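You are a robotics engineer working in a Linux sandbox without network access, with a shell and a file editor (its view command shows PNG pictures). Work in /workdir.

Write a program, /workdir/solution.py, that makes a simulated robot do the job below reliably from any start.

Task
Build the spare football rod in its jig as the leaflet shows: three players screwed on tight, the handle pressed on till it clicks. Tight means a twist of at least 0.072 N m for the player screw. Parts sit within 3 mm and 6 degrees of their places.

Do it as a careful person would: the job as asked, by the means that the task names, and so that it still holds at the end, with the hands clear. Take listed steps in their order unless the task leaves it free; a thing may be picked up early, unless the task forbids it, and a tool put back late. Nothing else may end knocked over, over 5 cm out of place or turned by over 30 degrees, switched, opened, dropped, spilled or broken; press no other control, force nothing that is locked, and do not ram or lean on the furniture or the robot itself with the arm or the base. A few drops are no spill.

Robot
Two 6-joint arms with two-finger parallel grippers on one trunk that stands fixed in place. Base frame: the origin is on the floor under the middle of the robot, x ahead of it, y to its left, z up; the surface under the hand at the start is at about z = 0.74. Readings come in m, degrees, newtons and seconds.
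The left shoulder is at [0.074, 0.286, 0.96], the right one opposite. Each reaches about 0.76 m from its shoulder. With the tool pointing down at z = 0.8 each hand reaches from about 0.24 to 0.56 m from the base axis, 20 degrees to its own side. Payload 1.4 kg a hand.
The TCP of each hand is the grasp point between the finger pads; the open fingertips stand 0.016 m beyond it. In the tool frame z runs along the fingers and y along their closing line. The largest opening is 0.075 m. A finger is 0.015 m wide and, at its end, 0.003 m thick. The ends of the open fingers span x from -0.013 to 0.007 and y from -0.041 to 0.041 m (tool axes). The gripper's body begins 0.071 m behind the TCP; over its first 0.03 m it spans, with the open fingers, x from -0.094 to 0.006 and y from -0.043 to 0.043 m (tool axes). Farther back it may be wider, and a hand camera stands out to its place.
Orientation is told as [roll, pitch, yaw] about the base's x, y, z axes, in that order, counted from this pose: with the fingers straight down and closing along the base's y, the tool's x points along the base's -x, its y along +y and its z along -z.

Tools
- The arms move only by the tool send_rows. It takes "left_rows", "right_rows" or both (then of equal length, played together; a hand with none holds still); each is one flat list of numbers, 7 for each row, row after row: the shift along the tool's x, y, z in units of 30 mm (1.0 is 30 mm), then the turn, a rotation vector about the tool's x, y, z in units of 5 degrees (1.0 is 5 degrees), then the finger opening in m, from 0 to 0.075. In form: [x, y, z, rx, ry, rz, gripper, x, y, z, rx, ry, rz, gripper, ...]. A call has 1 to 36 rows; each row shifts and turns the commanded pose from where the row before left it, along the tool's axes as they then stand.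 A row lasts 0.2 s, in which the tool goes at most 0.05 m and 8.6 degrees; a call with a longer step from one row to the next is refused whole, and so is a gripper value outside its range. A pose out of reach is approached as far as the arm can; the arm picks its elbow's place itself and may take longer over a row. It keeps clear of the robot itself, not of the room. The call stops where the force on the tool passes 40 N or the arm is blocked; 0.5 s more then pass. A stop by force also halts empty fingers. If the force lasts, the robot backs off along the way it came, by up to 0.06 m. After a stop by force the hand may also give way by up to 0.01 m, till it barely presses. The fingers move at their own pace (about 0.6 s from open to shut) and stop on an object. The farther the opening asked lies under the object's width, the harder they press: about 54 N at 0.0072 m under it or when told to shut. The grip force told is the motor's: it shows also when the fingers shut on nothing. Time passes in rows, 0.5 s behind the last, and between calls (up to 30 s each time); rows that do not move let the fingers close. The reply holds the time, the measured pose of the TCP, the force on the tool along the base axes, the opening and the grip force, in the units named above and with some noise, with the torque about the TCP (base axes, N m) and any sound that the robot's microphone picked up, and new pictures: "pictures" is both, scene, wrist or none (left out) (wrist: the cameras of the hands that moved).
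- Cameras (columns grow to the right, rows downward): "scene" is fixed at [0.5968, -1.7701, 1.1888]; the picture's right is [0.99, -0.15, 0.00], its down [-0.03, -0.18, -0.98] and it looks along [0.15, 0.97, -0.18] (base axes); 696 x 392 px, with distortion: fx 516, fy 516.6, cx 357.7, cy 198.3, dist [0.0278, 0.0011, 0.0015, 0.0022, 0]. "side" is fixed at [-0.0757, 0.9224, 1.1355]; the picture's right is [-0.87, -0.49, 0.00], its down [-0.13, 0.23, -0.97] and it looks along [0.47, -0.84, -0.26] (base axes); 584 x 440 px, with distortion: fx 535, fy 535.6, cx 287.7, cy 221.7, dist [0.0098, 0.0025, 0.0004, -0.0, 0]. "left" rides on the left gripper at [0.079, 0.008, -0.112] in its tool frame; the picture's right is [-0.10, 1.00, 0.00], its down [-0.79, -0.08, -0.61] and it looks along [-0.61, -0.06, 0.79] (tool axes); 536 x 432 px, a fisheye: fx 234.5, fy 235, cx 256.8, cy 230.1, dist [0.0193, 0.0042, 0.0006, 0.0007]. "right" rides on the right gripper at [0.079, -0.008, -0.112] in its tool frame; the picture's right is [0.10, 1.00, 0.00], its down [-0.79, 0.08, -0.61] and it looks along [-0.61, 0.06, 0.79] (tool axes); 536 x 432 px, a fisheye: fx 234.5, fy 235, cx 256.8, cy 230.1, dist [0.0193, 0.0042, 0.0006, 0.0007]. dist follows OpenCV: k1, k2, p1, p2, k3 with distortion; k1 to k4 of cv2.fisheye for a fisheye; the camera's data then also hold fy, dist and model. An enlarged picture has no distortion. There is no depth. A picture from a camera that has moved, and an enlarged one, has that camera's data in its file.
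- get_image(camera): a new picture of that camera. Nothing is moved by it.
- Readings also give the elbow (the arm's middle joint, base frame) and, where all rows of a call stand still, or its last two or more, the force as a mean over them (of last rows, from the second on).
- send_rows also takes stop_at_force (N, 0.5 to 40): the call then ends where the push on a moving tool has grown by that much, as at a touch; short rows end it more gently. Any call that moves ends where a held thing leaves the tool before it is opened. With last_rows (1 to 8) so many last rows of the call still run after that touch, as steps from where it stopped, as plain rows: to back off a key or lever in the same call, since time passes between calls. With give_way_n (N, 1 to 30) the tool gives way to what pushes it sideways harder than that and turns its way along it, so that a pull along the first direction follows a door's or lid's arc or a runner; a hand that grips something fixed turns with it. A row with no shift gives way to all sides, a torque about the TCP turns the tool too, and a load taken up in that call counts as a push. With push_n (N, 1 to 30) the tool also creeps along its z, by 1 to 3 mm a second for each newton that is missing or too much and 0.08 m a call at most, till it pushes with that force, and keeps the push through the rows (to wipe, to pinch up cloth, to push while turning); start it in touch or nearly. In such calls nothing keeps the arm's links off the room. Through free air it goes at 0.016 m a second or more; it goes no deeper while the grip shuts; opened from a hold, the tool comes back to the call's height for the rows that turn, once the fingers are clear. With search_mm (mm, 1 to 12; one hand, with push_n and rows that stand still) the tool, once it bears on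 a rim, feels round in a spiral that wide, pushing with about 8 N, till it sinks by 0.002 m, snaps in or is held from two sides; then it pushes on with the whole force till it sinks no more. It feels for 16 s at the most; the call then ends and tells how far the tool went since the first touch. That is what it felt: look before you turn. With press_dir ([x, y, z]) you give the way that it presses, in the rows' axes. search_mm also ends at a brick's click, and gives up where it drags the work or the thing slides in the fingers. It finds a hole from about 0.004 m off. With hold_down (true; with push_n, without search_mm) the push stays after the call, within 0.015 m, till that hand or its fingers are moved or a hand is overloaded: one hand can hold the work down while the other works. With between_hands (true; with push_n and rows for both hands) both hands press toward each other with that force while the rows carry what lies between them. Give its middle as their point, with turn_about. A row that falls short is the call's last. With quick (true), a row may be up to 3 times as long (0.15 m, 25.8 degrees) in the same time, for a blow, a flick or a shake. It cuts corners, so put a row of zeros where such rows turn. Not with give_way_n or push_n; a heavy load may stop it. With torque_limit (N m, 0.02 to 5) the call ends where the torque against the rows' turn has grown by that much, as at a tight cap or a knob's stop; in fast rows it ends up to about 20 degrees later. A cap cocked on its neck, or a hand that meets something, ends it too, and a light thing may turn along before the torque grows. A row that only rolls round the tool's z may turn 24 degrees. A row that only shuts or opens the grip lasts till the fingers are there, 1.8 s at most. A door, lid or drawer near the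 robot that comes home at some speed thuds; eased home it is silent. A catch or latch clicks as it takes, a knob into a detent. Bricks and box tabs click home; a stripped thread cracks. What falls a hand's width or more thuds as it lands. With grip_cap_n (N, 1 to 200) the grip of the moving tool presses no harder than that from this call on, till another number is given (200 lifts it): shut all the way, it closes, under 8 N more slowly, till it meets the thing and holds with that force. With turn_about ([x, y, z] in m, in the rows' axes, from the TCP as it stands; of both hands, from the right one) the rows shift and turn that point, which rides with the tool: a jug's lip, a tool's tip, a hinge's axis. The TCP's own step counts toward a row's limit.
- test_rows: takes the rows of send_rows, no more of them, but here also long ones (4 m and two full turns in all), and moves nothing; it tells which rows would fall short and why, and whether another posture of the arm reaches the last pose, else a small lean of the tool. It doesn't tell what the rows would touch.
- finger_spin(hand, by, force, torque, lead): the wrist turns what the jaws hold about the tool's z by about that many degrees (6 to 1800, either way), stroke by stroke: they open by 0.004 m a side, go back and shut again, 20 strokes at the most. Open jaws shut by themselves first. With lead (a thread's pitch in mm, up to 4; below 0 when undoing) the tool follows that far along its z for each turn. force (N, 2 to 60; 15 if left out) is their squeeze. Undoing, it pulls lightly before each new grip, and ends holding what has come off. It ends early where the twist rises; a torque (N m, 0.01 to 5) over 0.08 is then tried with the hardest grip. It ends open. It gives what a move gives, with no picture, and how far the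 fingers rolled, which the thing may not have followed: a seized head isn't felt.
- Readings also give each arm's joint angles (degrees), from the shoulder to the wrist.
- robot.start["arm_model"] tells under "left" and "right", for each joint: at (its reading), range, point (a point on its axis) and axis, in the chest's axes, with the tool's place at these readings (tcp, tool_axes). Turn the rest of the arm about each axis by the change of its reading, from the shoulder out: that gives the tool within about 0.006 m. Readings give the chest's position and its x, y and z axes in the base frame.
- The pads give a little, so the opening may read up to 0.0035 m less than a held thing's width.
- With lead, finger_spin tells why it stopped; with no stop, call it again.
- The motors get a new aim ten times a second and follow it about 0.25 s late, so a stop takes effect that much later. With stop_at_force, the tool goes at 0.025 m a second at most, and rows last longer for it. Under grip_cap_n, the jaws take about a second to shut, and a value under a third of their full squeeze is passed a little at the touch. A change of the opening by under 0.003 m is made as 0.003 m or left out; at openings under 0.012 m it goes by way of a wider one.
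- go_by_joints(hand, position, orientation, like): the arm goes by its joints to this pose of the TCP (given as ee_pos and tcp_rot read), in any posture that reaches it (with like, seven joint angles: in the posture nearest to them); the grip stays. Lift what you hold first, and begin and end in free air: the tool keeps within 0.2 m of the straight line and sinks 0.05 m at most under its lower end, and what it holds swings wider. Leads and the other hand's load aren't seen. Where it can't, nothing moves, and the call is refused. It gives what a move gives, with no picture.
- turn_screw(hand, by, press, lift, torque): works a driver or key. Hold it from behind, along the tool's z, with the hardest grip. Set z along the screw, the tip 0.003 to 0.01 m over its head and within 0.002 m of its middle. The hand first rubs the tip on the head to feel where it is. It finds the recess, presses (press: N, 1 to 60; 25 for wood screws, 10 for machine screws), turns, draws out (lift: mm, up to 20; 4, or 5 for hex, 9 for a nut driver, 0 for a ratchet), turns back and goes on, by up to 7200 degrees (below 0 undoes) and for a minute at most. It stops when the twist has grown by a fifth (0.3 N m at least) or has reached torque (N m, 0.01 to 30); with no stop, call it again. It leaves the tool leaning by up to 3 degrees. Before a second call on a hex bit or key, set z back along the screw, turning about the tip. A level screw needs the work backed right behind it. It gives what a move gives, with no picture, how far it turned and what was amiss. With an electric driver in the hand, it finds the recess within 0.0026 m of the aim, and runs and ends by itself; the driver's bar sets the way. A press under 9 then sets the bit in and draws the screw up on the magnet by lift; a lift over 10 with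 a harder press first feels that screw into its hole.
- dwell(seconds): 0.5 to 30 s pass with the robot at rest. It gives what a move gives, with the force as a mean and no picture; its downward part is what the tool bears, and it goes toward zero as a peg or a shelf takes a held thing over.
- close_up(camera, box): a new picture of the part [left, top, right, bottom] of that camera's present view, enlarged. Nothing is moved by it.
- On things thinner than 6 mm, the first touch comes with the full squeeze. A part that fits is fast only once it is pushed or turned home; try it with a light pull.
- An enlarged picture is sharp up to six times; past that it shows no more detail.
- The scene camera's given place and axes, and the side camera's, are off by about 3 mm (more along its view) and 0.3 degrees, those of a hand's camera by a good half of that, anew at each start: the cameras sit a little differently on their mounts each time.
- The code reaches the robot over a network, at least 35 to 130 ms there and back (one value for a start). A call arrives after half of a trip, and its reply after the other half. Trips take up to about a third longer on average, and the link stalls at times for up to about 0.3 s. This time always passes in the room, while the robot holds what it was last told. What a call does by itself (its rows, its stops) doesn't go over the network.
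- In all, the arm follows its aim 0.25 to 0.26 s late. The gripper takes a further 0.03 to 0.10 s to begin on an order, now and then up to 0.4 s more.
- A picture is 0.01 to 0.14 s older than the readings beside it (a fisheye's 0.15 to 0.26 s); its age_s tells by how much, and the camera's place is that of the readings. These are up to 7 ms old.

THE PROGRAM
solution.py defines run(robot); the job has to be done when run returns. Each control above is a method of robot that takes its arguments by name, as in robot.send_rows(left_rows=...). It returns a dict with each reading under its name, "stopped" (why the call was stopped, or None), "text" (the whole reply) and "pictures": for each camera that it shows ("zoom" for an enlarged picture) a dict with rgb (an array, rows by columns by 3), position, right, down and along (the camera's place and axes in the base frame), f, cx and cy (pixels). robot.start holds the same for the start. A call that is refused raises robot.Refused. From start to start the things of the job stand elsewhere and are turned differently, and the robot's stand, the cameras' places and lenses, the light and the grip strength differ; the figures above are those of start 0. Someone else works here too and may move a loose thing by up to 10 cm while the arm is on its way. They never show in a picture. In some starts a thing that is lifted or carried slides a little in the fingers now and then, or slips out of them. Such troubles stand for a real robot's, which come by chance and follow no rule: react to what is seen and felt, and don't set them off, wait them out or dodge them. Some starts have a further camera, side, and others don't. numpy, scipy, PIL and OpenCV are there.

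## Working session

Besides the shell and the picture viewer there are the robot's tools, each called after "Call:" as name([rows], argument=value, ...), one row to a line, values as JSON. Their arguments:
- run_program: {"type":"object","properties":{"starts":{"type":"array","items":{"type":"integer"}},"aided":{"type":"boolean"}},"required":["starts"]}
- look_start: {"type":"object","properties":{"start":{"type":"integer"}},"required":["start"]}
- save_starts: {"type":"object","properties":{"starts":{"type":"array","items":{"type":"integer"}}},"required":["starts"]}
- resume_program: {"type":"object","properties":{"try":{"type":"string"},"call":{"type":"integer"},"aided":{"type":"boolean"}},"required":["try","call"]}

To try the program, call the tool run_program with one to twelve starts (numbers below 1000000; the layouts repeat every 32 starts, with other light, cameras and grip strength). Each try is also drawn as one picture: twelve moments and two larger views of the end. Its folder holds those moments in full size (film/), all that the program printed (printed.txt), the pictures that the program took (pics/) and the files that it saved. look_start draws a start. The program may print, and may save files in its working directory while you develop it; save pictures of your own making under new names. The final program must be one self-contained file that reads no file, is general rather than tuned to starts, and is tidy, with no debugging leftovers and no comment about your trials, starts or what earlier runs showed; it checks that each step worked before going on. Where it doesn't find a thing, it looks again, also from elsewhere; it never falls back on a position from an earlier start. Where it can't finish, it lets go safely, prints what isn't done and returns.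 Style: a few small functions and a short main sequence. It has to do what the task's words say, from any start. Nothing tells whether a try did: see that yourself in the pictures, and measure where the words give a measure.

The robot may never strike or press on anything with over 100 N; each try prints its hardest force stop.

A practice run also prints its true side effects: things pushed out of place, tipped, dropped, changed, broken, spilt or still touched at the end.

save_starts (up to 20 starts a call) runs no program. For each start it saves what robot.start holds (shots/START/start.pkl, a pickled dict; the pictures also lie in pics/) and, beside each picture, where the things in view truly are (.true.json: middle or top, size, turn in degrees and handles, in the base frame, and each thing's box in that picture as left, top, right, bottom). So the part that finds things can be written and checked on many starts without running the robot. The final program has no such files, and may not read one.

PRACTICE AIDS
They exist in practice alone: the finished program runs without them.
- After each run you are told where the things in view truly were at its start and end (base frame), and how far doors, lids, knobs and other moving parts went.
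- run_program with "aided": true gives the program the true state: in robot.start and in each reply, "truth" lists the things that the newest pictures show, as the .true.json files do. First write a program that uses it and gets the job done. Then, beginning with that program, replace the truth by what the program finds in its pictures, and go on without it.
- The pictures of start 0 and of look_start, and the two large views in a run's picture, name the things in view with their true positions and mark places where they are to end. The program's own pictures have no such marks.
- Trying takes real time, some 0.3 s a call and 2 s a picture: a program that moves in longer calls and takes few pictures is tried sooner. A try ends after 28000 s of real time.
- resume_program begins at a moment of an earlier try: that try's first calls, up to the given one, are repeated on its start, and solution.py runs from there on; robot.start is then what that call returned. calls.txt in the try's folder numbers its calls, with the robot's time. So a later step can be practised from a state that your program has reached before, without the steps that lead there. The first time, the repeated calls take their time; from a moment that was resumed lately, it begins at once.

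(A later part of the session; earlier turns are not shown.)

```bash
cd /workdir; wc -l src/*.py dev/*.py; cat build.sh; cat src/a_geometry.py src/b_vision.py
```

```text
   154 src/a_geometry.py
   205 src/b_vision.py
   149 src/c_shapes.py
   225 src/d_arm.py
   112 src/e_bench.py
   172 src/f_find.py
   199 src/g_carry.py
    64 src/h_build.py
    54 dev/calib.py
    25 dev/dbg.py
    38 dev/e1.py
    22 dev/e10.py
    32 dev/e11.py
    27 dev/e12.py
    10 dev/e13.py
    29 dev/e14.py
    13 dev/e15.py
    16 dev/e16.py
    46 dev/e2.py
    21 dev/e3.py
    62 dev/e4.py
    20 dev/e5.py
    34 dev/e6.py
    29 dev/e7.py
    15 dev/e8.py
    23 dev/e9.py
     4 dev/ed.py
    31 dev/fit_arm.py
    18 dev/fit_finger.py
    40 dev/fit_halves.py
    73 dev/fit_joint.py
    39 dev/fit_rest.py
    26 dev/fit_rod.py
    20 dev/fit_screw.py
     1 dev/h.py
    69 dev/hooks.py
    37 dev/kin.py
    26 dev/mv.py
     3 dev/state.py
    19 dev/t_plan.py
     7 dev/t_screws.py
    89 dev/tools.py
   167 dev/vis.py
  2465 total
#!/bin/bash
# build.sh [dev files...]: concatenates the sources (and test hooks) into solution.py
cd /workdir; cat src/*.py "$@" > solution.py; cat src/*.py > /tmp/core.py; python3 -c "import ast;ast.parse(open('solution.py').read())"
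"""Builds the spare football rod in its jig: back halves, rod, front halves, screws, handle.

Everything is placed in the jig's frame: the origin lies on the rod's line in the middle nest,
x points to the players' heads, y along the rod to the stop and z up. Lengths are in m and angles
in degrees, but shapes are written in mm. Parts are found by fitting their outlines to the hand
cameras' pictures; the jig's outline tells each arm where it truly is.
"""
import copy
import itertools
import time

import cv2
import numpy as np
from scipy.spatial.transform import Rotation

MM = 0.001
X, Y, Z = np.eye(3)
DOWN = np.diag([-1.0, 1.0, -1.0])
TABLE, BOARD = -44 * MM, -14 * MM
NEAR, FAR = np.array([-0.222, -0.63]), np.array([0.25, 0.53])
NESTS = (190 * MM, 0.0, -190 * MM)


class Trouble(Exception):
    """A step did not work."""


# ---------------------------------------------------------------- geometry

def unit(v):
    v = np.asarray(v, float)
    return v / np.maximum(np.linalg.norm(v, axis=-1, keepdims=True), 1e-12)


def pose(R=np.eye(3), p=(0, 0, 0)):
    T = np.zeros(np.broadcast_shapes(np.shape(R)[:-2], np.shape(p)[:-1]) + (4, 4))
    T[..., :3, :3], T[..., :3, 3], T[..., 3, 3] = R, p, 1
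    return T


def shift(x=0, y=0, z=0):
    return pose(p=np.stack(np.broadcast_arrays(x, y, z), -1))


def turn(axis, degrees):
    angle = np.radians(degrees)[..., None, None]
    cross = np.cross(np.eye(3), axis)
    return pose(np.eye(3) + np.sin(angle) * cross + (1 - np.cos(angle)) * cross @ cross)


def inv(T):
    R = np.swapaxes(T[..., :3, :3], -1, -2)
    return pose(R, -(R @ T[..., :3, 3:])[..., 0])


def apply(T, points):
    return np.asarray(points) @ np.swapaxes(T[..., :3, :3], -1, -2) + (T[:3, 3] if T.ndim == 2 else T[..., None, :3, 3])


def twist(move):
    """The pose that a shift and a rotation vector (radians) give."""
    return pose(Rotation.from_rotvec(move[..., 3:]).as_matrix(), move[..., :3])


def untwist(T):
    return np.concatenate([T[..., :3, 3], Rotation.from_matrix(T[..., :3, :3]).as_rotvec()], -1)


def apart(A, B):
    """Distance and angle between two poses."""
    move = untwist(inv(A) @ B)
    return np.linalg.norm(move[..., :3], axis=-1), np.degrees(np.linalg.norm(move[..., 3:], axis=-1))


def between(A, B, steps):
    """Poses along the straight way from A to B, without A."""
    return A @ twist(np.outer(np.arange(1, steps + 1) / steps, untwist(inv(A) @ B)))


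def heading(T):
    return np.degrees(np.arctan2(T[..., 1, 0], T[..., 0, 0]))


def doubt(mm, degrees):
    """The covariance of a pose that is unsure by so much along and about its axes."""
    return np.diag(np.r_[np.ones(3) * mm * MM, np.radians(np.ones(3) * degrees)] ** 2)


def carried(T):
    """The matrix that retells a small move of a frame for the frame that lies at T in it."""
    R = T[:3, :3].T
    return np.block([[R, -R @ np.cross(np.eye(3), T[:3, 3])], [np.zeros((3, 3)), R]])


def round_about(point, radius):
    return np.asarray(point) + radius * np.array([X, -X, Y, -Y])


def upward(T):
    """The steepest way along the jaws' faces."""
    return unit(Z - T[..., 2:3, 1] * T[..., :3, 1])


def hand_at(tip, yaw=0, tilt=0, lean=0):
    """The tool's pose with its fingertips at `tip`; tilt leans it over its camera, lean along its jaws."""
    return pose(p=tip) @ turn(Z, yaw) @ turn(X, lean) @ turn(Y, -np.asarray(tilt)) @ pose(DOWN) @ shift(z=-TIP)


# ---------------------------------------------------------------- kinematics

TIP = 16 * MM
SHOULDERS = {'left': (0.06, 0.3, 0.96), 'right': (0.06, -0.3, 0.96)}
UPPER, FORE, CRANK = 0.264, np.hypot(0.06, 0.245), np.arctan2(0.06, 0.245)
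LINKS = ((Z, (0, 0, 0)), (Y, (0.02, 0, 0)), (Y, (0, 0, UPPER)), (Y, (-0.06, 0, 0.245)), (-X, (0, 0, 0.074)), (Z, (0, 0, 0)))
FLANGE = np.array([0.044, 0, 0.1663])
LIMITS = np.array([[-100, -30, 28, -84, -84, -115], [100, 110, 162, 85, 84, 115]])


def frames(q):
    """The frame of each joint and of the tool, from the shoulder."""
    chain = [np.eye(4)]
    for k, (axis, offset) in enumerate(LINKS):
        chain.append(chain[-1] @ pose(p=offset) @ turn(axis, q[..., k]))
    return chain[1:] + [chain[-1] @ pose(p=FLANGE)]


def forward(q):
    return frames(q)[-1]


def inverse(T):
    """Joint angles for a tool pose told from the shoulder; out of reach, the elbow comes out straight."""
    wrist = T[..., :3, 3] - T[..., :3, :3] @ FLANGE
    yaw = np.degrees(np.arctan2(wrist[..., 1], wrist[..., 0]))
    local = turn(Z, -yaw) @ T
    pitch = np.arctan2(local[..., 0, 2], local[..., 2, 2]) % (2 * np.pi)
    side = np.degrees(np.arcsin(np.clip(local[..., 1, 2], -1, 1)))
    roll = heading(turn(X, side) @ turn(Y, -np.degrees(pitch)) @ local)
    out = np.hypot(wrist[..., 0], wrist[..., 1]) - 0.02 - 0.074 * np.sin(pitch)
    up = wrist[..., 2] - 0.074 * np.cos(pitch)
    bend = np.arccos(np.clip((out ** 2 + up ** 2 - UPPER ** 2 - FORE ** 2) / (2 * UPPER * FORE), -1, 1))
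    shoulder = np.degrees(np.arctan2(out, up) - np.arctan2(FORE * np.sin(bend), UPPER + FORE * np.cos(bend)))
    elbow = np.degrees(bend + CRANK)
    return np.stack([yaw, shoulder, elbow, np.degrees(pitch) - shoulder - elbow, side, roll], -1)


def jacobian(q):
    """The tool's small moves, in its own axes, for a degree of each joint."""
    return untwist(inv(forward(q)) @ forward(q + 0.01 * np.eye(6))).T / 0.01


def spare(q):
    """How many degrees the joints keep from their limits."""
    return np.minimum(q - LIMITS[0], LIMITS[1] - q).min(-1)


# ---------------------------------------------------------------- outlines and how they are fitted

ANY, DARK, LIGHT = (0, 0, 0), (-.58, -.58, -.58), (.58, .58, .58)
BLUE, WARM, RED = (-.9, -.2, .5), (.7, 0, -.7), (.5, -.9, -.4)


class Shape:
    """A thing's edges and solid boxes. An edge point holds its place, its tangent, the normals of the two
    faces that meet there, the radius of their fillet and how the thing's colour differs from what lies behind."""

    def __init__(self, step=2.0):
        self.step, self.rows, self.solids, self.dark = step, np.zeros((0, 16)), [], []

    def add(self, points, tangent, n1, n2, radius, tone):
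        columns = [points * MM, tangent, n1, n2, [radius * MM], tone]
        self.rows = np.vstack([self.rows, np.hstack([np.broadcast_to(c, (len(points), np.shape(c)[-1])) for c in columns])])

    def edge(self, a, b, n1, n2, radius=0, tone=ANY, step=None):
        a, b = np.array(a, float), np.array(b, float)
        n = max(1, int(np.linalg.norm(b - a) / (step or self.step) + 0.37))
        self.add(a + np.outer((np.arange(n) + 0.5) / n, b - a), unit(b - a), unit(n1), unit(n2), radius, tone)

    def solid(self, a, b, inset=0):
        self.solids.append(np.array([np.minimum(a, b) + inset, np.maximum(a, b) - inset]) * MM)

    def box(self, a, b, radius=0, tone=ANY, step=None):
        self.solid(a, b, 0.35 * radius)
        if tone == DARK:
            self.dark.append(self.solids[-1])
        corner = np.array([np.minimum(a, b) + radius, np.maximum(a, b) - radius], float)
        for (j, k), sj, sk in itertools.product(((1, 2), (2, 0), (0, 1)), (0, 1), (0, 1)):
            ends = corner.copy()
            ends[:, j], ends[:, k] = corner[sj, j], corner[sk, k]
            self.edge(*ends, np.eye(3)[j] * (2 * sj - 1), np.eye(3)[k] * (2 * sk - 1), radius, tone, step)

    def ring(self, centre, radius, normal=Z, tone=ANY, n=16, hole=False):
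        """The rim of a round face, or of a hole in a face."""
        u = unit(np.cross(normal, (0.3, 0.5, 0.7)))
        angle = np.arange(n)[:, None] * 2 * np.pi / n
        out = np.cos(angle) * u + np.sin(angle) * np.cross(normal, u)
        self.add(centre + radius * out, np.cross(normal, out), normal, unit(normal + 0.01 * out) if hole else out, 0, tone)

    def tube(self, a, b, radius, tone=ANY, step=None):
        u = unit(np.cross(np.subtract(b, a), (0.3, 0.5, 0.7)))
        v = np.cross(unit(np.subtract(b, a)), u)
        for n1, n2 in ((u, v), (v, -u), (-u, -v), (-v, u)):
            self.edge(a, b, n1, n2, radius, tone, step)


def project(lens, points):
    """The pixels of points that are told in the camera's own axes."""
    off = np.maximum(np.linalg.norm(points[..., :2], axis=-1, keepdims=True), 1e-9)
    if lens.get('model') == 'fisheye':
        angle = np.arctan2(off, points[..., 2:])
        out = angle * np.polyval(np.r_[lens['dist'][::-1], 1], angle ** 2)
    else:
        out = off / np.maximum(points[..., 2:], MM)
    return points[..., :2] / off * out * (lens['f'], lens.get('fy', lens['f'])) + (lens['cx'], lens['cy'])


def sample(image, pixels):
    return cv2.remap(image, pixels.astype(np.float32), None, cv2.INTER_LINEAR, borderMode=cv2.BORDER_REPLICATE)


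class View:
    """A picture, the pose `eye` of its camera, and the pixels that the hand leaves `free`."""

    def __init__(self, picture, eye):
        self.lens, self.eye = picture, eye
        self.rgb = picture['rgb'].astype(np.float32)
        self.free = np.zeros(self.rgb.shape[:2], np.uint8)
        self.free[3:-3, 3:-3] = 1

    def project(self, points):
        return project(self.lens, (points - self.eye[:3, 3]) @ self.eye[:3, :3])

    def sees(self, pixels):
        rows, columns = self.free.shape
        return self.free[np.clip(pixels[..., 1], 0, rows - 1).astype(int), np.clip(pixels[..., 0], 0, columns - 1).astype(int)] > 0

    def cover(self, points, margin):
        """Leaves out what the hull of these points hides."""
        hull = cv2.convexHull(np.clip(self.project(points), -3000, 3000).astype(np.int32))
        cv2.fillConvexPoly(self.free, hull, 0)
        cv2.polylines(self.free, [hull], True, 0, 2 * margin)

    def without(self, things):
        """A copy that also leaves out what these things cover."""
        view = copy.copy(self)
        view.free = self.free.copy()
        for T, (low, high) in ((T, solid) for shape, T in things for solid in shape.solids):
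            points = apply(T, grid(low - 3 * MM, high + 3 * MM, 0.05))
            ahead = apply(inv(self.eye), points)[:, 2] > 0.03
            if ahead.any():
                view.cover(points[ahead], 1)
        return view

    def plan(self, low, high, z, step):
        """The level plane at z as seen from above: its points, their colours and which of them are in view."""
        x, y = np.meshgrid(np.arange(low[0], high[0], step), np.arange(low[1], high[1], step), indexing='ij')
        points = np.stack([x, y, np.full(x.shape, z)], -1)
        pixels = self.project(points)
        return points, sample(self.rgb, pixels), self.sees(pixels)


def behind(points, eye, solids, inset):
    """Which of the points one of the boxes hides from the eye."""
    if not len(solids):
        return np.zeros(len(points), bool)
    t = (np.array(solids) + [[inset], [-inset]] - points[:, None, None]) / ((eye - points)[:, None, None] + 1e-12)
    near, far = t.min(2).max(2), t.max(2).min(2)
    return ((near < far) & (far > 0) & (near < 1)).any(1)


def outline(view, shape, T, others=()):
    """The edge points that show when the shape lies at T: place on the shape, pixel, outward normal, tone."""
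    eye = apply(inv(T), view.eye[:3, 3])
    rows = shape.rows[view.sees(view.project(apply(T, shape.rows[:, :3])))]
    points, tangent, n1, n2, radius, tone = np.split(rows, [3, 6, 9, 12, 13], 1)
    ray = unit(eye - points)
    f1, f2 = (n1 * ray).sum(1), (n2 * ray).sum(1)
    rim, hole = f1 * f2 < 0, ((n1 * n2).sum(1) > 0.99) & (f1 > 0.15)
    crease = (np.minimum(f1, f2) > 0.12) & (radius[:, 0] == 0)
    out = unit(np.cross(tangent, ray))
    out *= np.sign((out * np.where(hole[:, None], n2 - n1, n1 + n2)).sum(1, keepdims=True) + 1e-15)
    points = points + radius * out
    pixels = view.project(apply(T, points))
    normal = unit(view.project(apply(T, points + 0.1 * MM * tangent)) - pixels)[:, ::-1] * (1, -1)
    normal *= np.sign((normal * (view.project(apply(T, points + 0.1 * MM * out)) - pixels)).sum(1, keepdims=True))
    keep = (rim | hole | crease) & view.sees(pixels) & (np.abs((ray * tangent).sum(1)) < 0.96)
    keep[keep] = ~behind(points[keep], eye, shape.solids, 0.25 * MM)
    black = keep & (tone == DARK).all(1) & ~hole
    keep[black] = ~behind((points + 0.6 * MM * out)[black], (points - 0.03 * ray)[black], shape.dark, 0)
    for other, place in others:
        keep[keep] = ~behind(apply(inv(place) @ T, points[keep]), apply(inv(place), view.eye[:3, 3]), other.solids, -0.5 * MM)
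    return points[keep], pixels[keep], normal[keep], (tone * (rim | hole)[:, None])[keep]


def motion(view, T, points, pixels):
    """How the points' pixels follow each of the six small moves of the shape."""
    return np.moveaxis(view.project(apply(T @ twist(np.eye(6) * 1e-5), points)) - pixels, 0, -1) / 1e-5


def contrast(step, tone):
    """How much a colour step, inside less outside, looks like the edge that is expected."""
    return np.where(tone.any(-1), np.maximum((step * tone).sum(-1), 0), 0.7 * np.linalg.norm(step, axis=-1))


def search(view, shape, T, unsure, others=(), tries=1500):
    """Places a shape roughly: ever narrower random tries, scored on ever sharper copies of the picture."""
    rng = np.random.default_rng(0)
    seen = outline(view, shape, T, others)
    if len(seen[0]) < 10:
        return T
    pick = rng.permutation(len(seen[0]))[:160]
    points, pixels, normal, tone = (part[pick] for part in seen)
    spread = np.linalg.cholesky(unsure)
    follow = motion(view, T, points, pixels) @ spread
    width = np.sqrt((follow ** 2).sum((1, 2)).mean() / 2)
    moves = np.vstack([np.zeros(6), rng.normal(size=(tries, 6))])
    for shrink in (0.4, 0.2, 0.1, 0.05):
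        blur = float(np.clip(width * shrink * 0.5, 1.2, 7))
        image = cv2.GaussianBlur(view.rgb, (0, 0), blur * 0.7)
        at = pixels + np.einsum('nij,mj->mni', follow, moves)
        strength = contrast(sample(image, at - blur * normal) - sample(image, at + blur * normal), tone)
        best = moves[np.argsort(0.003 * (moves ** 2).sum(1) - (strength / (strength + 40)).mean(1))[:15]]
        moves = np.vstack([best, best[rng.integers(15, size=tries // 2)] + rng.normal(size=(tries // 2, 6)) * shrink])
    return T @ twist(spread @ best[0])


def peaks(view, pixels, normal, tone, reach):
    """The edges of the picture that lie across each outline point: their offsets and strengths (0 to 1)."""
    k = np.arange(-reach - 2, reach + 3)
    line = pixels[:, None] + k[:, None] * normal[:, None]
    colour = sum(sample(view.rgb, line + side * normal[:, None, ::-1] * (1, -1)) for side in (-1.5, 0, 1.5)) / 3
    step = contrast(colour[:, :-2] - colour[:, 2:], tone[:, None])
    before, here, after = step[:, :-2], step[:, 1:-1], step[:, 2:]
    top = (here >= before) & (here > after) & (here > 4)
    offset = k[2:-2] + 0.5 * (after - before) / np.maximum(2 * here - before - after, 1e-6)
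    return top * offset, top * here / (here + 15) * np.sqrt(here / (here.max(1, keepdims=True) + 1e-6))


def fit(view, shape, T, unsure, others=(), rough=True):
    """Places a shape on the picture's edges. Gives its pose, the share of its outline that was found,
    and the information that the picture holds about the pose."""
    start, prior = T, np.linalg.inv(unsure)
    if rough:
        T = search(view, shape, T, unsure, others)
    for reach in (8, 5, 3):
        points, pixels, normal, tone = outline(view, shape, T, others)
        if len(points) < 10:
            return start, 0.0, np.zeros((6, 6))
        follow = np.einsum('ni,nij->nj', normal, motion(view, T, points, pixels))
        offset, strength = peaks(view, pixels, normal, tone, reach)
        gone, move = untwist(inv(start) @ T), np.zeros(6)
        for width in np.geomspace(reach * 0.6, max(0.6, reach * 0.2), 6):
            weight = strength * np.exp(-0.5 * ((offset - (follow @ move)[:, None]) / width) ** 2)
            weight /= (weight.sum(1, keepdims=True) + 0.15) * max(1.0, width) ** 2
            information = follow.T * weight.sum(1) @ follow
            move = np.linalg.solve(information + prior, follow.T @ (weight * offset).sum(1) - prior @ gone)
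        T = T @ twist(move)
    found = ((np.abs(offset - (follow @ move)[:, None]) < 1.3) & (strength > 0.25)).any(1)
    return T, found.mean(), information
```

```bash
cd /workdir; cat src/c_shapes.py src/d_arm.py
```

```text
# ---------------------------------------------------------------- the things' shapes

def jig_shape():
    shape = Shape(3)
    for y in np.array(NESTS) / MM:
        for side in (1, -1):
            shape.box((-21.9, y + side * 15.5, -14), (22.45, y + side * 20.4, -8.75), 0.9, DARK)
            shape.box((17.55, y + side * 11.4, -14), (22.45, y + side * 15.5, -8.75), 0.9, DARK)
            shape.box((-76.55, y + side * 11.5, -14), (-62.15, y + side * 15.95, -2.75), 0.9, DARK)
        shape.box((-81.45, y - 15.95, -14), (-76.55, y + 15.95, -2.75), 0.9, DARK)
        shape.box((-76.55, y - 11, -14), (-58, y + 11, -8), 0.7, DARK)
    for y in (-222, 246):
        shape.solid((-93, y, -44), (50, y + 32, -32))
    shape.box((-92, -234.9, -32), (50, 289.9, -14), 1.6, ANY, 6)
    shape.box((-19.8, 270.8, -14), (20, 287.9, 13.8), 1.5, WARM)
    return shape


def half_shape(up):
    """A player's front (up = 1) or back (-1) half, from the rod's line on its parting face, head to x."""
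    shape, top = Shape(), up * 14
    shape.box((-76, -10.9, 0), (-61.4, 10.9, up * 8), 0.2, DARK)
    shape.box((-61.4, -7.75, 0), (-37.1, 7.75, up * 6.6), 1.4, BLUE)
    shape.box((-37.1, -12.5, 0), (-22.2, 12.5, up * 10.5), 1.7, LIGHT)
    shape.solid((-22.2, -15, up * 8.2), (17, 15, top))
    shape.solid((17, -8, 0), (34, 8, up * 7))
    for x, out in ((-22.2, -X), (17, X)):
        groove = out[0] * 8.2
        shape.solid((x, -15, 0), (groove, 15, top))
        shape.edge((x, -15, 0), (x, 15, 0), out, -up * Z, 0, BLUE)
        shape.edge((x, -15, top), (x, 15, top), out, up * Z, 0, BLUE)
        shape.edge((groove, -15, 0), (groove, 15, 0), -out, -up * Z)
        for side in (1, -1):
            shape.edge((x, side * 15, 0), (x, side * 15, top), out, side * Y, 0, BLUE)
            shape.edge((x, side * 15, 0), (groove, side * 15, 0), -up * Z, side * Y, 0, BLUE)
    for side in (1, -1):
        shape.edge((-22.2, side * 15, top), (17, side * 15, top), up * Z, side * Y, 0, BLUE)
    if up > 0:
        shape.ring((0, 0, 14), 2.7, Z, DARK, 16, hole=True)
        for x, out in ((-18.7, -X), (-13.4, X)):
            shape.edge((x, -14, 14), (x, 14, 14), Z, Z + 0.01 * out, 0, LIGHT, 1.5)
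    else:
        shape.ring((0, 0, -7.7), 3.8, Z, WARM, 16, hole=True)
        shape.ring((26.1, 0, 0), 9.85, Z, ANY, 24)
    return shape


def handle_shape():
    """The handle, from its middle, with the bore to x."""
    shape = Shape(3)
    sides = turn(X, np.arange(-1, 8) * 45.0)[:, :3, 1]
    corners = turn(X, np.arange(9) * 45.0 - 22.5)[:, :3, 1] / np.cos(np.pi / 8)
    for before, side, a, b in zip(sides, sides[1:], corners, corners[1:]):
        shape.edge(15.45 * a - 46.7 * X, 15.45 * a + 46.7 * X, before, side, 0, WARM, 5)
        for out in (X, -X):
            shape.edge(15.45 * a + 46.7 * out, 15.45 * b + 46.7 * out, side, side + out, 0, WARM)
            shape.edge(12 * a + 50 * out, 12 * b + 50 * out, out, side + out, 0, WARM)
    shape.solid((-47, -15, -6.4), (47, 15, 6.4))
    shape.solid((-47, -10.9, -10.9), (47, 10.9, 10.9))
    shape.solid((-47, -6.4, -15), (47, 6.4, 15))
    return shape


def rod_shape():
    """The rod, from its middle hole, with the plain end to x. It mirrors the room: only its holes and its ring show well."""
    shape = Shape(1.5)
    shape.solid((-330, -7.4, -3), (270, 7.4, 3))
    shape.solid((-330, -5.6, -5.6), (270, 5.6, 5.6))
    shape.solid((-330, -3, -7.4), (270, 3, 7.4))
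    shape.tube((-284.6, 0, 0), (-274.7, 0, 0), 8, RED)
    out = turn(X, np.arange(0, 360, 12.0))[:, :3, 1]
    for x, away in ((-284.6, -X), (-274.7, X)):
        shape.add(x * X + 8 * out, np.cross(X, out), out, unit(out + 0.01 * away), 0, RED)
    away = turn(Z, np.arange(0, 360, 15.0))[:, :3, 0]
    out = away * Y * 3 / 8 + np.sqrt(1 - (away[:, 1:2] * 3 / 8) ** 2) * Z
    for x in np.array(NESTS) / MM:
        shape.add(8 * out + (x + 3 * away) * X, unit(np.cross(out, away)), out, unit(out + 0.01 * away), 0, ANY)
    return shape


def rest_shape(shape):
    """Adds the rod's rest to a shape, in the frame of the rod that lies in it."""
    shape.box((-230, -16, -22), (170, 16, -18), 1.5, WARM, 4)
    for x, side in itertools.product((-230, 150), (1, -1)):
        shape.box((x, side * 8, -18), (x + 20, side * 16, 0.9), 0.5, WARM)
    return shape


def screw_shape():
    """A screw, from the top of its head, with the tip to x."""
    shape = Shape(1)
    shape.tube((1, 0, 0), (4, 0, 0), 4.45, ANY, 0.5)
    shape.tube((4.5, 0, 0), (30.3, 0, 0), 2.4, ANY, 0.7)
    for x, radius, normal in ((0, 3.4, -X), (4, 4.45, X), (31, 1.85, X)):
        shape.ring((x, 0, 0), radius, normal, ANY, 24)
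    shape.solid((0.3, -3.3, -3.3), (3.9, 3.3, 3.3))
    shape.solid((4, -1.8, -1.8), (30.8, 1.8, 1.8))
    return shape


def block_shape(*boxes, tone=WARM):
    shape = Shape(4)
    for low, high in boxes:
        shape.box(low, high, 0, tone)
    return shape


def tips_shape(opening):
    """The fingertips as the hand's own camera sees them."""
    shape = Shape(1)
    for side in (1, -1):
        y = side * opening / MM / 2
        shape.edge((6, y + side * 3, 14), (6, y + side * 6.5, -10), X, side * Y, 0, DARK)
        shape.edge((6, y + side * 0.5, 16), (6, y + side * 2.5, 16), X, Z, 0, DARK, 0.25)
        shape.edge((-8, y, 13), (-30, y, -9), -side * Y, Z - X, 0, DARK)
    return shape


JIG, BACK, FRONT, HANDLE, SCREW = jig_shape(), half_shape(-1), half_shape(1), handle_shape(), screw_shape()
ROD, ROD_REST, RESTING_ROD = rod_shape(), rest_shape(Shape()), rest_shape(rod_shape())
SCREW_BLOCK = block_shape(((-20, -50, -20), (20, 50, 0)))
TOOL_BLOCK = block_shape(((-52, -35, -70), (52, 35, 0)))
TOOL_BLOCK.solid((-30, -30, 0), (30, 30, 165))
SCREWDRIVER = block_shape(((-50, -17, -15), (55, 17, 17)), ((55, -5, -15), (158, 5, 4)))
LEAFLET = block_shape(*(((20 * k, -260, 0), (200, 260, 35 * k + 25)) for k in range(8)))
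UNSEEN = block_shape(((-300, -750, 0), (250, 650, 40)), ((230, -750, 0), (400, 650, 270)), ((0, -560, 0), (130, -400, 235)))
FINGER = np.array([(x, y, z) for z, back, thick in ((16, -6, 3), (-12, -34, 6.5), (-45, -70, 19), (-71, -94, 30))
                   for x in (6, back) for y in (0, thick)]) * MM
PALM = np.array(list(itertools.product((-94, 6), (-62, 62), (-71, -130)))) * MM
CAMERA = np.array([79, 0, -112]) * MM


def grid(low, high, step):
    """Points on the faces of a box."""
    points = np.array(list(itertools.product(*(np.linspace(a, b, int(np.ceil((b - a) / step)) + 1) for a, b in zip(low, high)))))
    return points[(np.isclose(points, low) | np.isclose(points, high)).any(1)]


BLADE = np.array([(x, y, z) for z in np.array([16, 13, 10, 6, 2, -3, -8, -14, -22, -32, -45, -58]) * MM
                  for back, thick in [[np.interp(-z, -FINGER[3::4, 2], FINGER[3::4, k]) for k in (0, 1)]]
                  for x in np.linspace(6 * MM, back, 4) for y in (0, thick)])
WRIST = np.vstack([grid(PALM.min(0), PALM.max(0), 0.034), grid((-0.075, -0.03, -0.2), (-0.013, 0.03, -0.13), 0.035),
                   CAMERA + grid((-0.012, -0.02, -0.012), (0.012, 0.02, 0.012), 0.024), CAMERA - (0.04, 0, 0)])


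def finger(side, opening, points=FINGER):
    return (points + opening / 2 * Y) * (1, side, 1)


# ---------------------------------------------------------------- an arm

STICTION = np.array([0.28, 0.85, 0.5, 0.35, 0.45, 0.45])
PLAY = np.array([0.18, 0, 0, 0, 0, 0.2])
STIFFNESS = np.array([80, 80, 70, 20, 10, 10])
FLAT = np.array([1, 1, 0, 0, 0, 1])
SHAKE = np.array([0, 0, 0, 0, 1.5, 1.5])
DRIFT = doubt(1.0, 0.4)
STRIDE = np.array([1.5, 1.5, 1.5, 2.5, 2.5, 3.5])
BASE, OFFSET, SAG, MOUNT, REST = (slice(a, b) for a, b in ((0, 3), (3, 9), (9, 12), (12, 18), (18, 24)))


def camera_axes(picture):
    return Rotation.from_matrix(np.array([picture['right'], picture['down'], picture['along']]).T).as_matrix()


def yielding(q, load):
    """How far the joints yield when the tool exerts a load: a force, and the point on the tool where it acts."""
    force = load[0] @ forward(q)[:3, :3]
    return np.degrees(np.degrees(np.r_[force, np.cross(load[1], force)] @ jacobian(q)) / STIFFNESS)


class Arm:
    """An arm with its camera. Its readings are off, so a Kalman filter, fed with views of the jig and the fingers,
    keeps an `error`: the shoulder's place, the joints' offsets and sag, the camera's seat, and a rest that drifts."""

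    def __init__(self, robot, hand):
        self.robot, self.hand, self.opening, self.parked = robot, hand, 0.075, False
        self.side = 1 if hand == 'left' else -1
        self.error = np.r_[np.subtract(SHOULDERS[hand], (0.5, 0.15, 0.74 - TABLE)), np.zeros(6), 0.15, 0.5, 0.8, np.zeros(12)]
        self.unsure = np.diag(np.r_[0.1, 0.1, 0.005, 1, 1, 1, 3, 3, 3, 0.3, 0.4, 0.4,
                                    np.diag(doubt((2, 2, 3), 0.35)) ** 0.5, np.diag(DRIFT) ** 0.5] ** 2)
        self.q, self.slack = None, np.zeros(6)
        self.read(robot.start)
        self.command, self.aim, self.load = forward(self.q), self.q, np.zeros((2, 3))
        self.lens = robot.start['pictures'][hand]
        self.seat = pose(self.told[:3, :3].T @ camera_axes(self.lens), CAMERA + self.side * 7.7 * MM * Y)

    def read(self, reply):
        self.reply, self.width = reply, reply[self.hand + '_grip_width']
        R = Rotation.from_euler('xyz', reply[self.hand + '_tcp_rot'], degrees=True).as_matrix()
        self.told = pose(R @ DOWN, reply[self.hand + '_ee_pos'])
        q = inverse(pose(p=-np.array(SHOULDERS[self.hand])) @ self.told)
        if self.q is not None:
            self.slack = np.clip(self.slack - (q - self.q), -PLAY, PLAY)
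            distance, angle = apart(forward(self.q), forward(q))
            keep = np.r_[np.ones(18), np.full(6, np.exp(-(distance + angle * 0.003) / 0.2))]
            self.error *= keep
            self.unsure *= np.outer(keep, keep)
            self.unsure[REST, REST] += DRIFT * (1 - keep[-1] ** 2) + doubt(0.2, 0.05)
        self.q = q

    def bend(self, q, error):
        """What the joints' true angles have beyond their readings."""
        return error[..., OFFSET] + error[..., SAG] * np.sin(np.radians(q[..., 1:4].cumsum(-1))) @ np.eye(6)[1:4]

    def at(self, q, error=None):
        """Where the tool truly is at these readings."""
        error = self.error if error is None else error
        return pose(p=error[..., BASE]) @ forward(q + self.bend(q, error)) @ twist(error[..., REST])

    def joints(self, T):
        """The readings at which the tool truly is at T."""
        q = inverse(pose(p=-self.error[BASE]) @ T @ inv(twist(self.error[REST])))
        return q - self.bend(q - self.bend(q, self.error), self.error)

    @property
    def tool(self):
        return self.at(self.q + self.slack)

    def mount(self, error):
        return self.seat @ twist(error[..., MOUNT])

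    def camera(self, error):
        return self.at(self.q + self.slack, error) @ self.mount(error)

    def effect(self, shown):
        """How a pose that depends on `error` follows each part of it."""
        return untwist(inv(shown(self.error)) @ shown(self.error + 1e-6 * np.eye(24))).T / 1e-6

    def doubt_of(self, T):
        """How unsure the arm is of where a thing that lies at T shows in its pictures."""
        effect = self.effect(lambda error: inv(self.camera(error)) @ T)
        return effect @ self.unsure @ effect.T

    def learn(self, shown, seen, information):
        """Takes in the pose `seen` that a picture gives for what `shown` works out from the error."""
        noise = np.linalg.inv(information + np.linalg.inv(doubt(1000, 300))) + doubt(0.1, 0.05)
        before = self.error.copy()
        for _ in range(3):
            effect = self.effect(shown)
            gain = self.unsure @ effect.T @ np.linalg.inv(effect @ self.unsure @ effect.T + noise)
            self.error = before + gain @ (untwist(inv(shown(self.error)) @ seen) + effect @ (self.error - before))
        self.unsure -= gain @ effect @ self.unsure

    def reaches(self, q):
        """Whether these readings keep within the joints' ranges and off the beam under the shoulders."""
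        x, _, z = np.moveaxis(apply(forward(q), [(-0.044, 0, -0.06), CAMERA]), -1, 0)
        return (spare(q) > 0) & (np.hypot(x + 0.01, np.maximum(z + 0.182, 0)) > (0.205, 0.15)).all(-1)

    def rows(self, way):
        """The rows that lead the commanded pose through these poses. The robot rounds each; the next makes up for it."""
        rows, command = [], self.command
        for goal in way:
            distance, angle = apart(command, goal)
            for T in between(command, goal, int(max(distance / 0.048, angle / 8.4)) + 1):
                move = untwist(inv(command) @ T)
                move = np.r_[move[:3].round(4), np.radians(np.degrees(move[3:]).round(2))]
                command = command @ twist(move)
                rows.append((np.r_[move[:3] / 0.03, np.degrees(move[3:]) / 5, self.opening], command))
        return rows

    def send(self, aims, opening=None, load=None, **options):
        """Commands joint angles, one after the other, ahead by as much as the joints yield to the load, which changes evenly."""
        self.opening = self.opening if opening is None else opening
        aims = np.atleast_2d(aims)
        loads = np.linspace(self.load, self.load if load is None else load, len(aims) + 1)[1:]
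        rows = self.rows(forward(aims + [yielding(*both) for both in zip(aims, loads)]))
        self.aim, self.load = aims[-1], loads[-1]
        for first in range(0, len(rows), 36):
            numbers, commands = map(np.array, zip(*rows[first:first + 36]))
            order = {self.hand + '_rows': numbers.ravel().tolist()}
            if apart(self.command, commands)[0].max() > 0.03 and 'fall short' in self.robot.test_rows(**order)['text']:
                raise Trouble('the arm cannot go that way')
            self.read(self.robot.send_rows(**order, **options))
            self.command = commands[-1]
            if self.reply['stopped']:
                reason = self.reply['stopped']
                self.relax()
                raise Trouble('the arm was stopped: %s' % reason)

    def relax(self):
        """Commands the very pose that is read."""
        self.command, self.aim, self.load = forward(self.q), self.q, np.zeros((2, 3))
        self.read(self.robot.go_by_joints(hand=self.hand, position=self.reply[self.hand + '_ee_pos'],
                                          orientation=self.reply[self.hand + '_tcp_rot']))

    def follow(self, way, opening=None, **options):
        """Goes through these readings, each joint commanded ahead by as much as it sticks."""
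        aims, lead, rest = [], np.clip(self.aim - self.q, -STICTION, STICTION), self.q + self.slack
        for q in way:
            moving = np.abs(q - rest) > 0.1
            lead = np.where(moving, np.sign(q - rest) * (0.9 * STICTION + PLAY), lead)
            rest = np.where(moving, q, rest)
            aims.append(q + lead)
        self.send(aims, opening, **options)

    def glide(self, T, opening=None, step=0.012, **options):
        """Goes straight to T."""
        distance, angle = apart(self.tool, T)
        way = self.joints(between(self.tool, T, int(max(distance / step, angle / 5)) + 1))
        if spare(way).min() < -2.5:
            raise Trouble('a pose is out of reach')
        self.follow(way, opening, **options)

    def peck(self, goal, hold, back):
        """Backs off and comes afresh, always in the same manner, so that the frame at `hold` on the tool misses the goal
        by much the same each time; gives that miss. The first joint is too coarse for small steps: the wrist stands in."""
        q, top = (self.joints(pose(p=step) @ goal @ inv(hold)) for step in (0 * back, back))
        lead = np.where(np.abs(q - top) > 0.3, 0.8 * np.sign(q - top) * STICTION, -0.17 * SHAKE)
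        gap = self.q[0] + self.slack[0] - q[0]
        if abs(gap) < 0.35 and lead[0] == 0:
            follow = carried(hold) @ jacobian(q) * np.array([[1], [1], [1], [0.02], [0.02], [0.05]])
            step = np.r_[self.aim[0] - q[0], -gap * np.linalg.lstsq(follow[:, 1:], follow[:, 0], rcond=None)[0]]
        else:
            step = np.eye(6)[0] * -np.sign(gap) * (lead[0] == 0) * (0.8 * STICTION + PLAY)
        way = [top - lead + SHAKE] * 2 + [top - lead] * 2 + list(np.linspace(top, q, 5)[1:] + lead)
        self.send(way + step)
        return untwist(inv(goal) @ self.tool @ hold)

    def land(self, T, tolerance, touch=False):
        """Brings the tool to T, within the tolerance if a few tries do it; with `touch`, its fingertips feel for the table there."""
        tip, miss = pose(T[:3, :3].T, TIP * Z), np.zeros(6)
        learnt = FLAT if touch else np.ones(6)
        for gain in (0.7, 0.5, 0.4, 0.3, 0.3, 0.3):
            miss += gain * learnt * (self.peck(T @ tip @ twist(-miss) @ shift(z=-5 * MM * touch), tip, 20 * MM * upward(T)) - miss)
            if np.linalg.norm((untwist(inv(T @ tip) @ self.tool @ tip) * learnt)[:3]) < tolerance:
                break

    def grip(self, opening, force=200):
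        self.send([self.aim] * 3, opening, grip_cap_n=force)

    def look(self, points=None, margin=12):
        """The camera's whole picture, or an enlarged one of these points."""
        time.sleep(0.25)
        if points is None:
            picture = self.robot.get_image(camera=self.hand)['pictures'][self.hand]
        else:
            size = np.array(self.lens['rgb'].shape[1::-1])
            pixels = np.clip(project(self.lens, apply(inv(self.camera(self.error)), points)), 0, size)
            half = np.clip(np.ptp(pixels, axis=0).max() / 2 + margin, 40, 150)
            middle = np.clip((pixels.min(0) + pixels.max(0)) / 2, half * 0.8, size - half * 0.8)
            box = np.clip([middle - half, middle + half], 0, size).astype(int).ravel().tolist()
            picture = self.robot.close_up(camera=self.hand, box=box)['pictures']['zoom']
        aside = pose((self.told @ self.seat)[:3, :3].T @ camera_axes(picture))
        view = View(picture, self.camera(self.error) @ aside)
        view.aside, margin = aside, int(picture['f'] / 90) + 1
        for side, k in itertools.product((1, -1), (0, 4, 8)):
            view.cover(apply(self.tool, finger(side, self.width)[k:k + 8]), margin)
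        view.cover(apply(self.tool, PALM), margin)
        return view

    def fix(self, view, others=(), shape=JIG, guess=np.eye(4), unsure=None):
        """Finds the jig in the view and learns from it where the tool is; says whether that worked."""
        unsure = 2 * self.doubt_of(np.eye(4)) if unsure is None else unsure
        if len(outline(view, shape, guess, others)[0]) < 35:
            return False
        seen, share, information = fit(view, shape, guess, unsure, others)
        note('fix', view, Thing(shape, guess), seen, share)
        if share < 0.55:
            return False
        self.learn(lambda error: inv(self.camera(error)), inv(self.camera(self.error)) @ seen, information / 4)
        view.eye = self.camera(self.error) @ view.aside
        return True

    def find_fingers(self):
        """Learns from the open fingertips how the camera truly sits on the hand."""
        view = self.look(apply(self.tool, [(0, side * 0.045, z) for side in (1, -1) for z in (TIP, -0.02)]))
        view.free[3:-3, 3:-3] = 1
        seen, share, information = fit(view, tips_shape(self.width), self.tool, doubt(2, 0.3))
        if share > 0.6:
            self.learn(lambda error: inv(self.mount(error)), inv(self.camera(self.error)) @ seen, information / 16)
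        return share > 0.6
```

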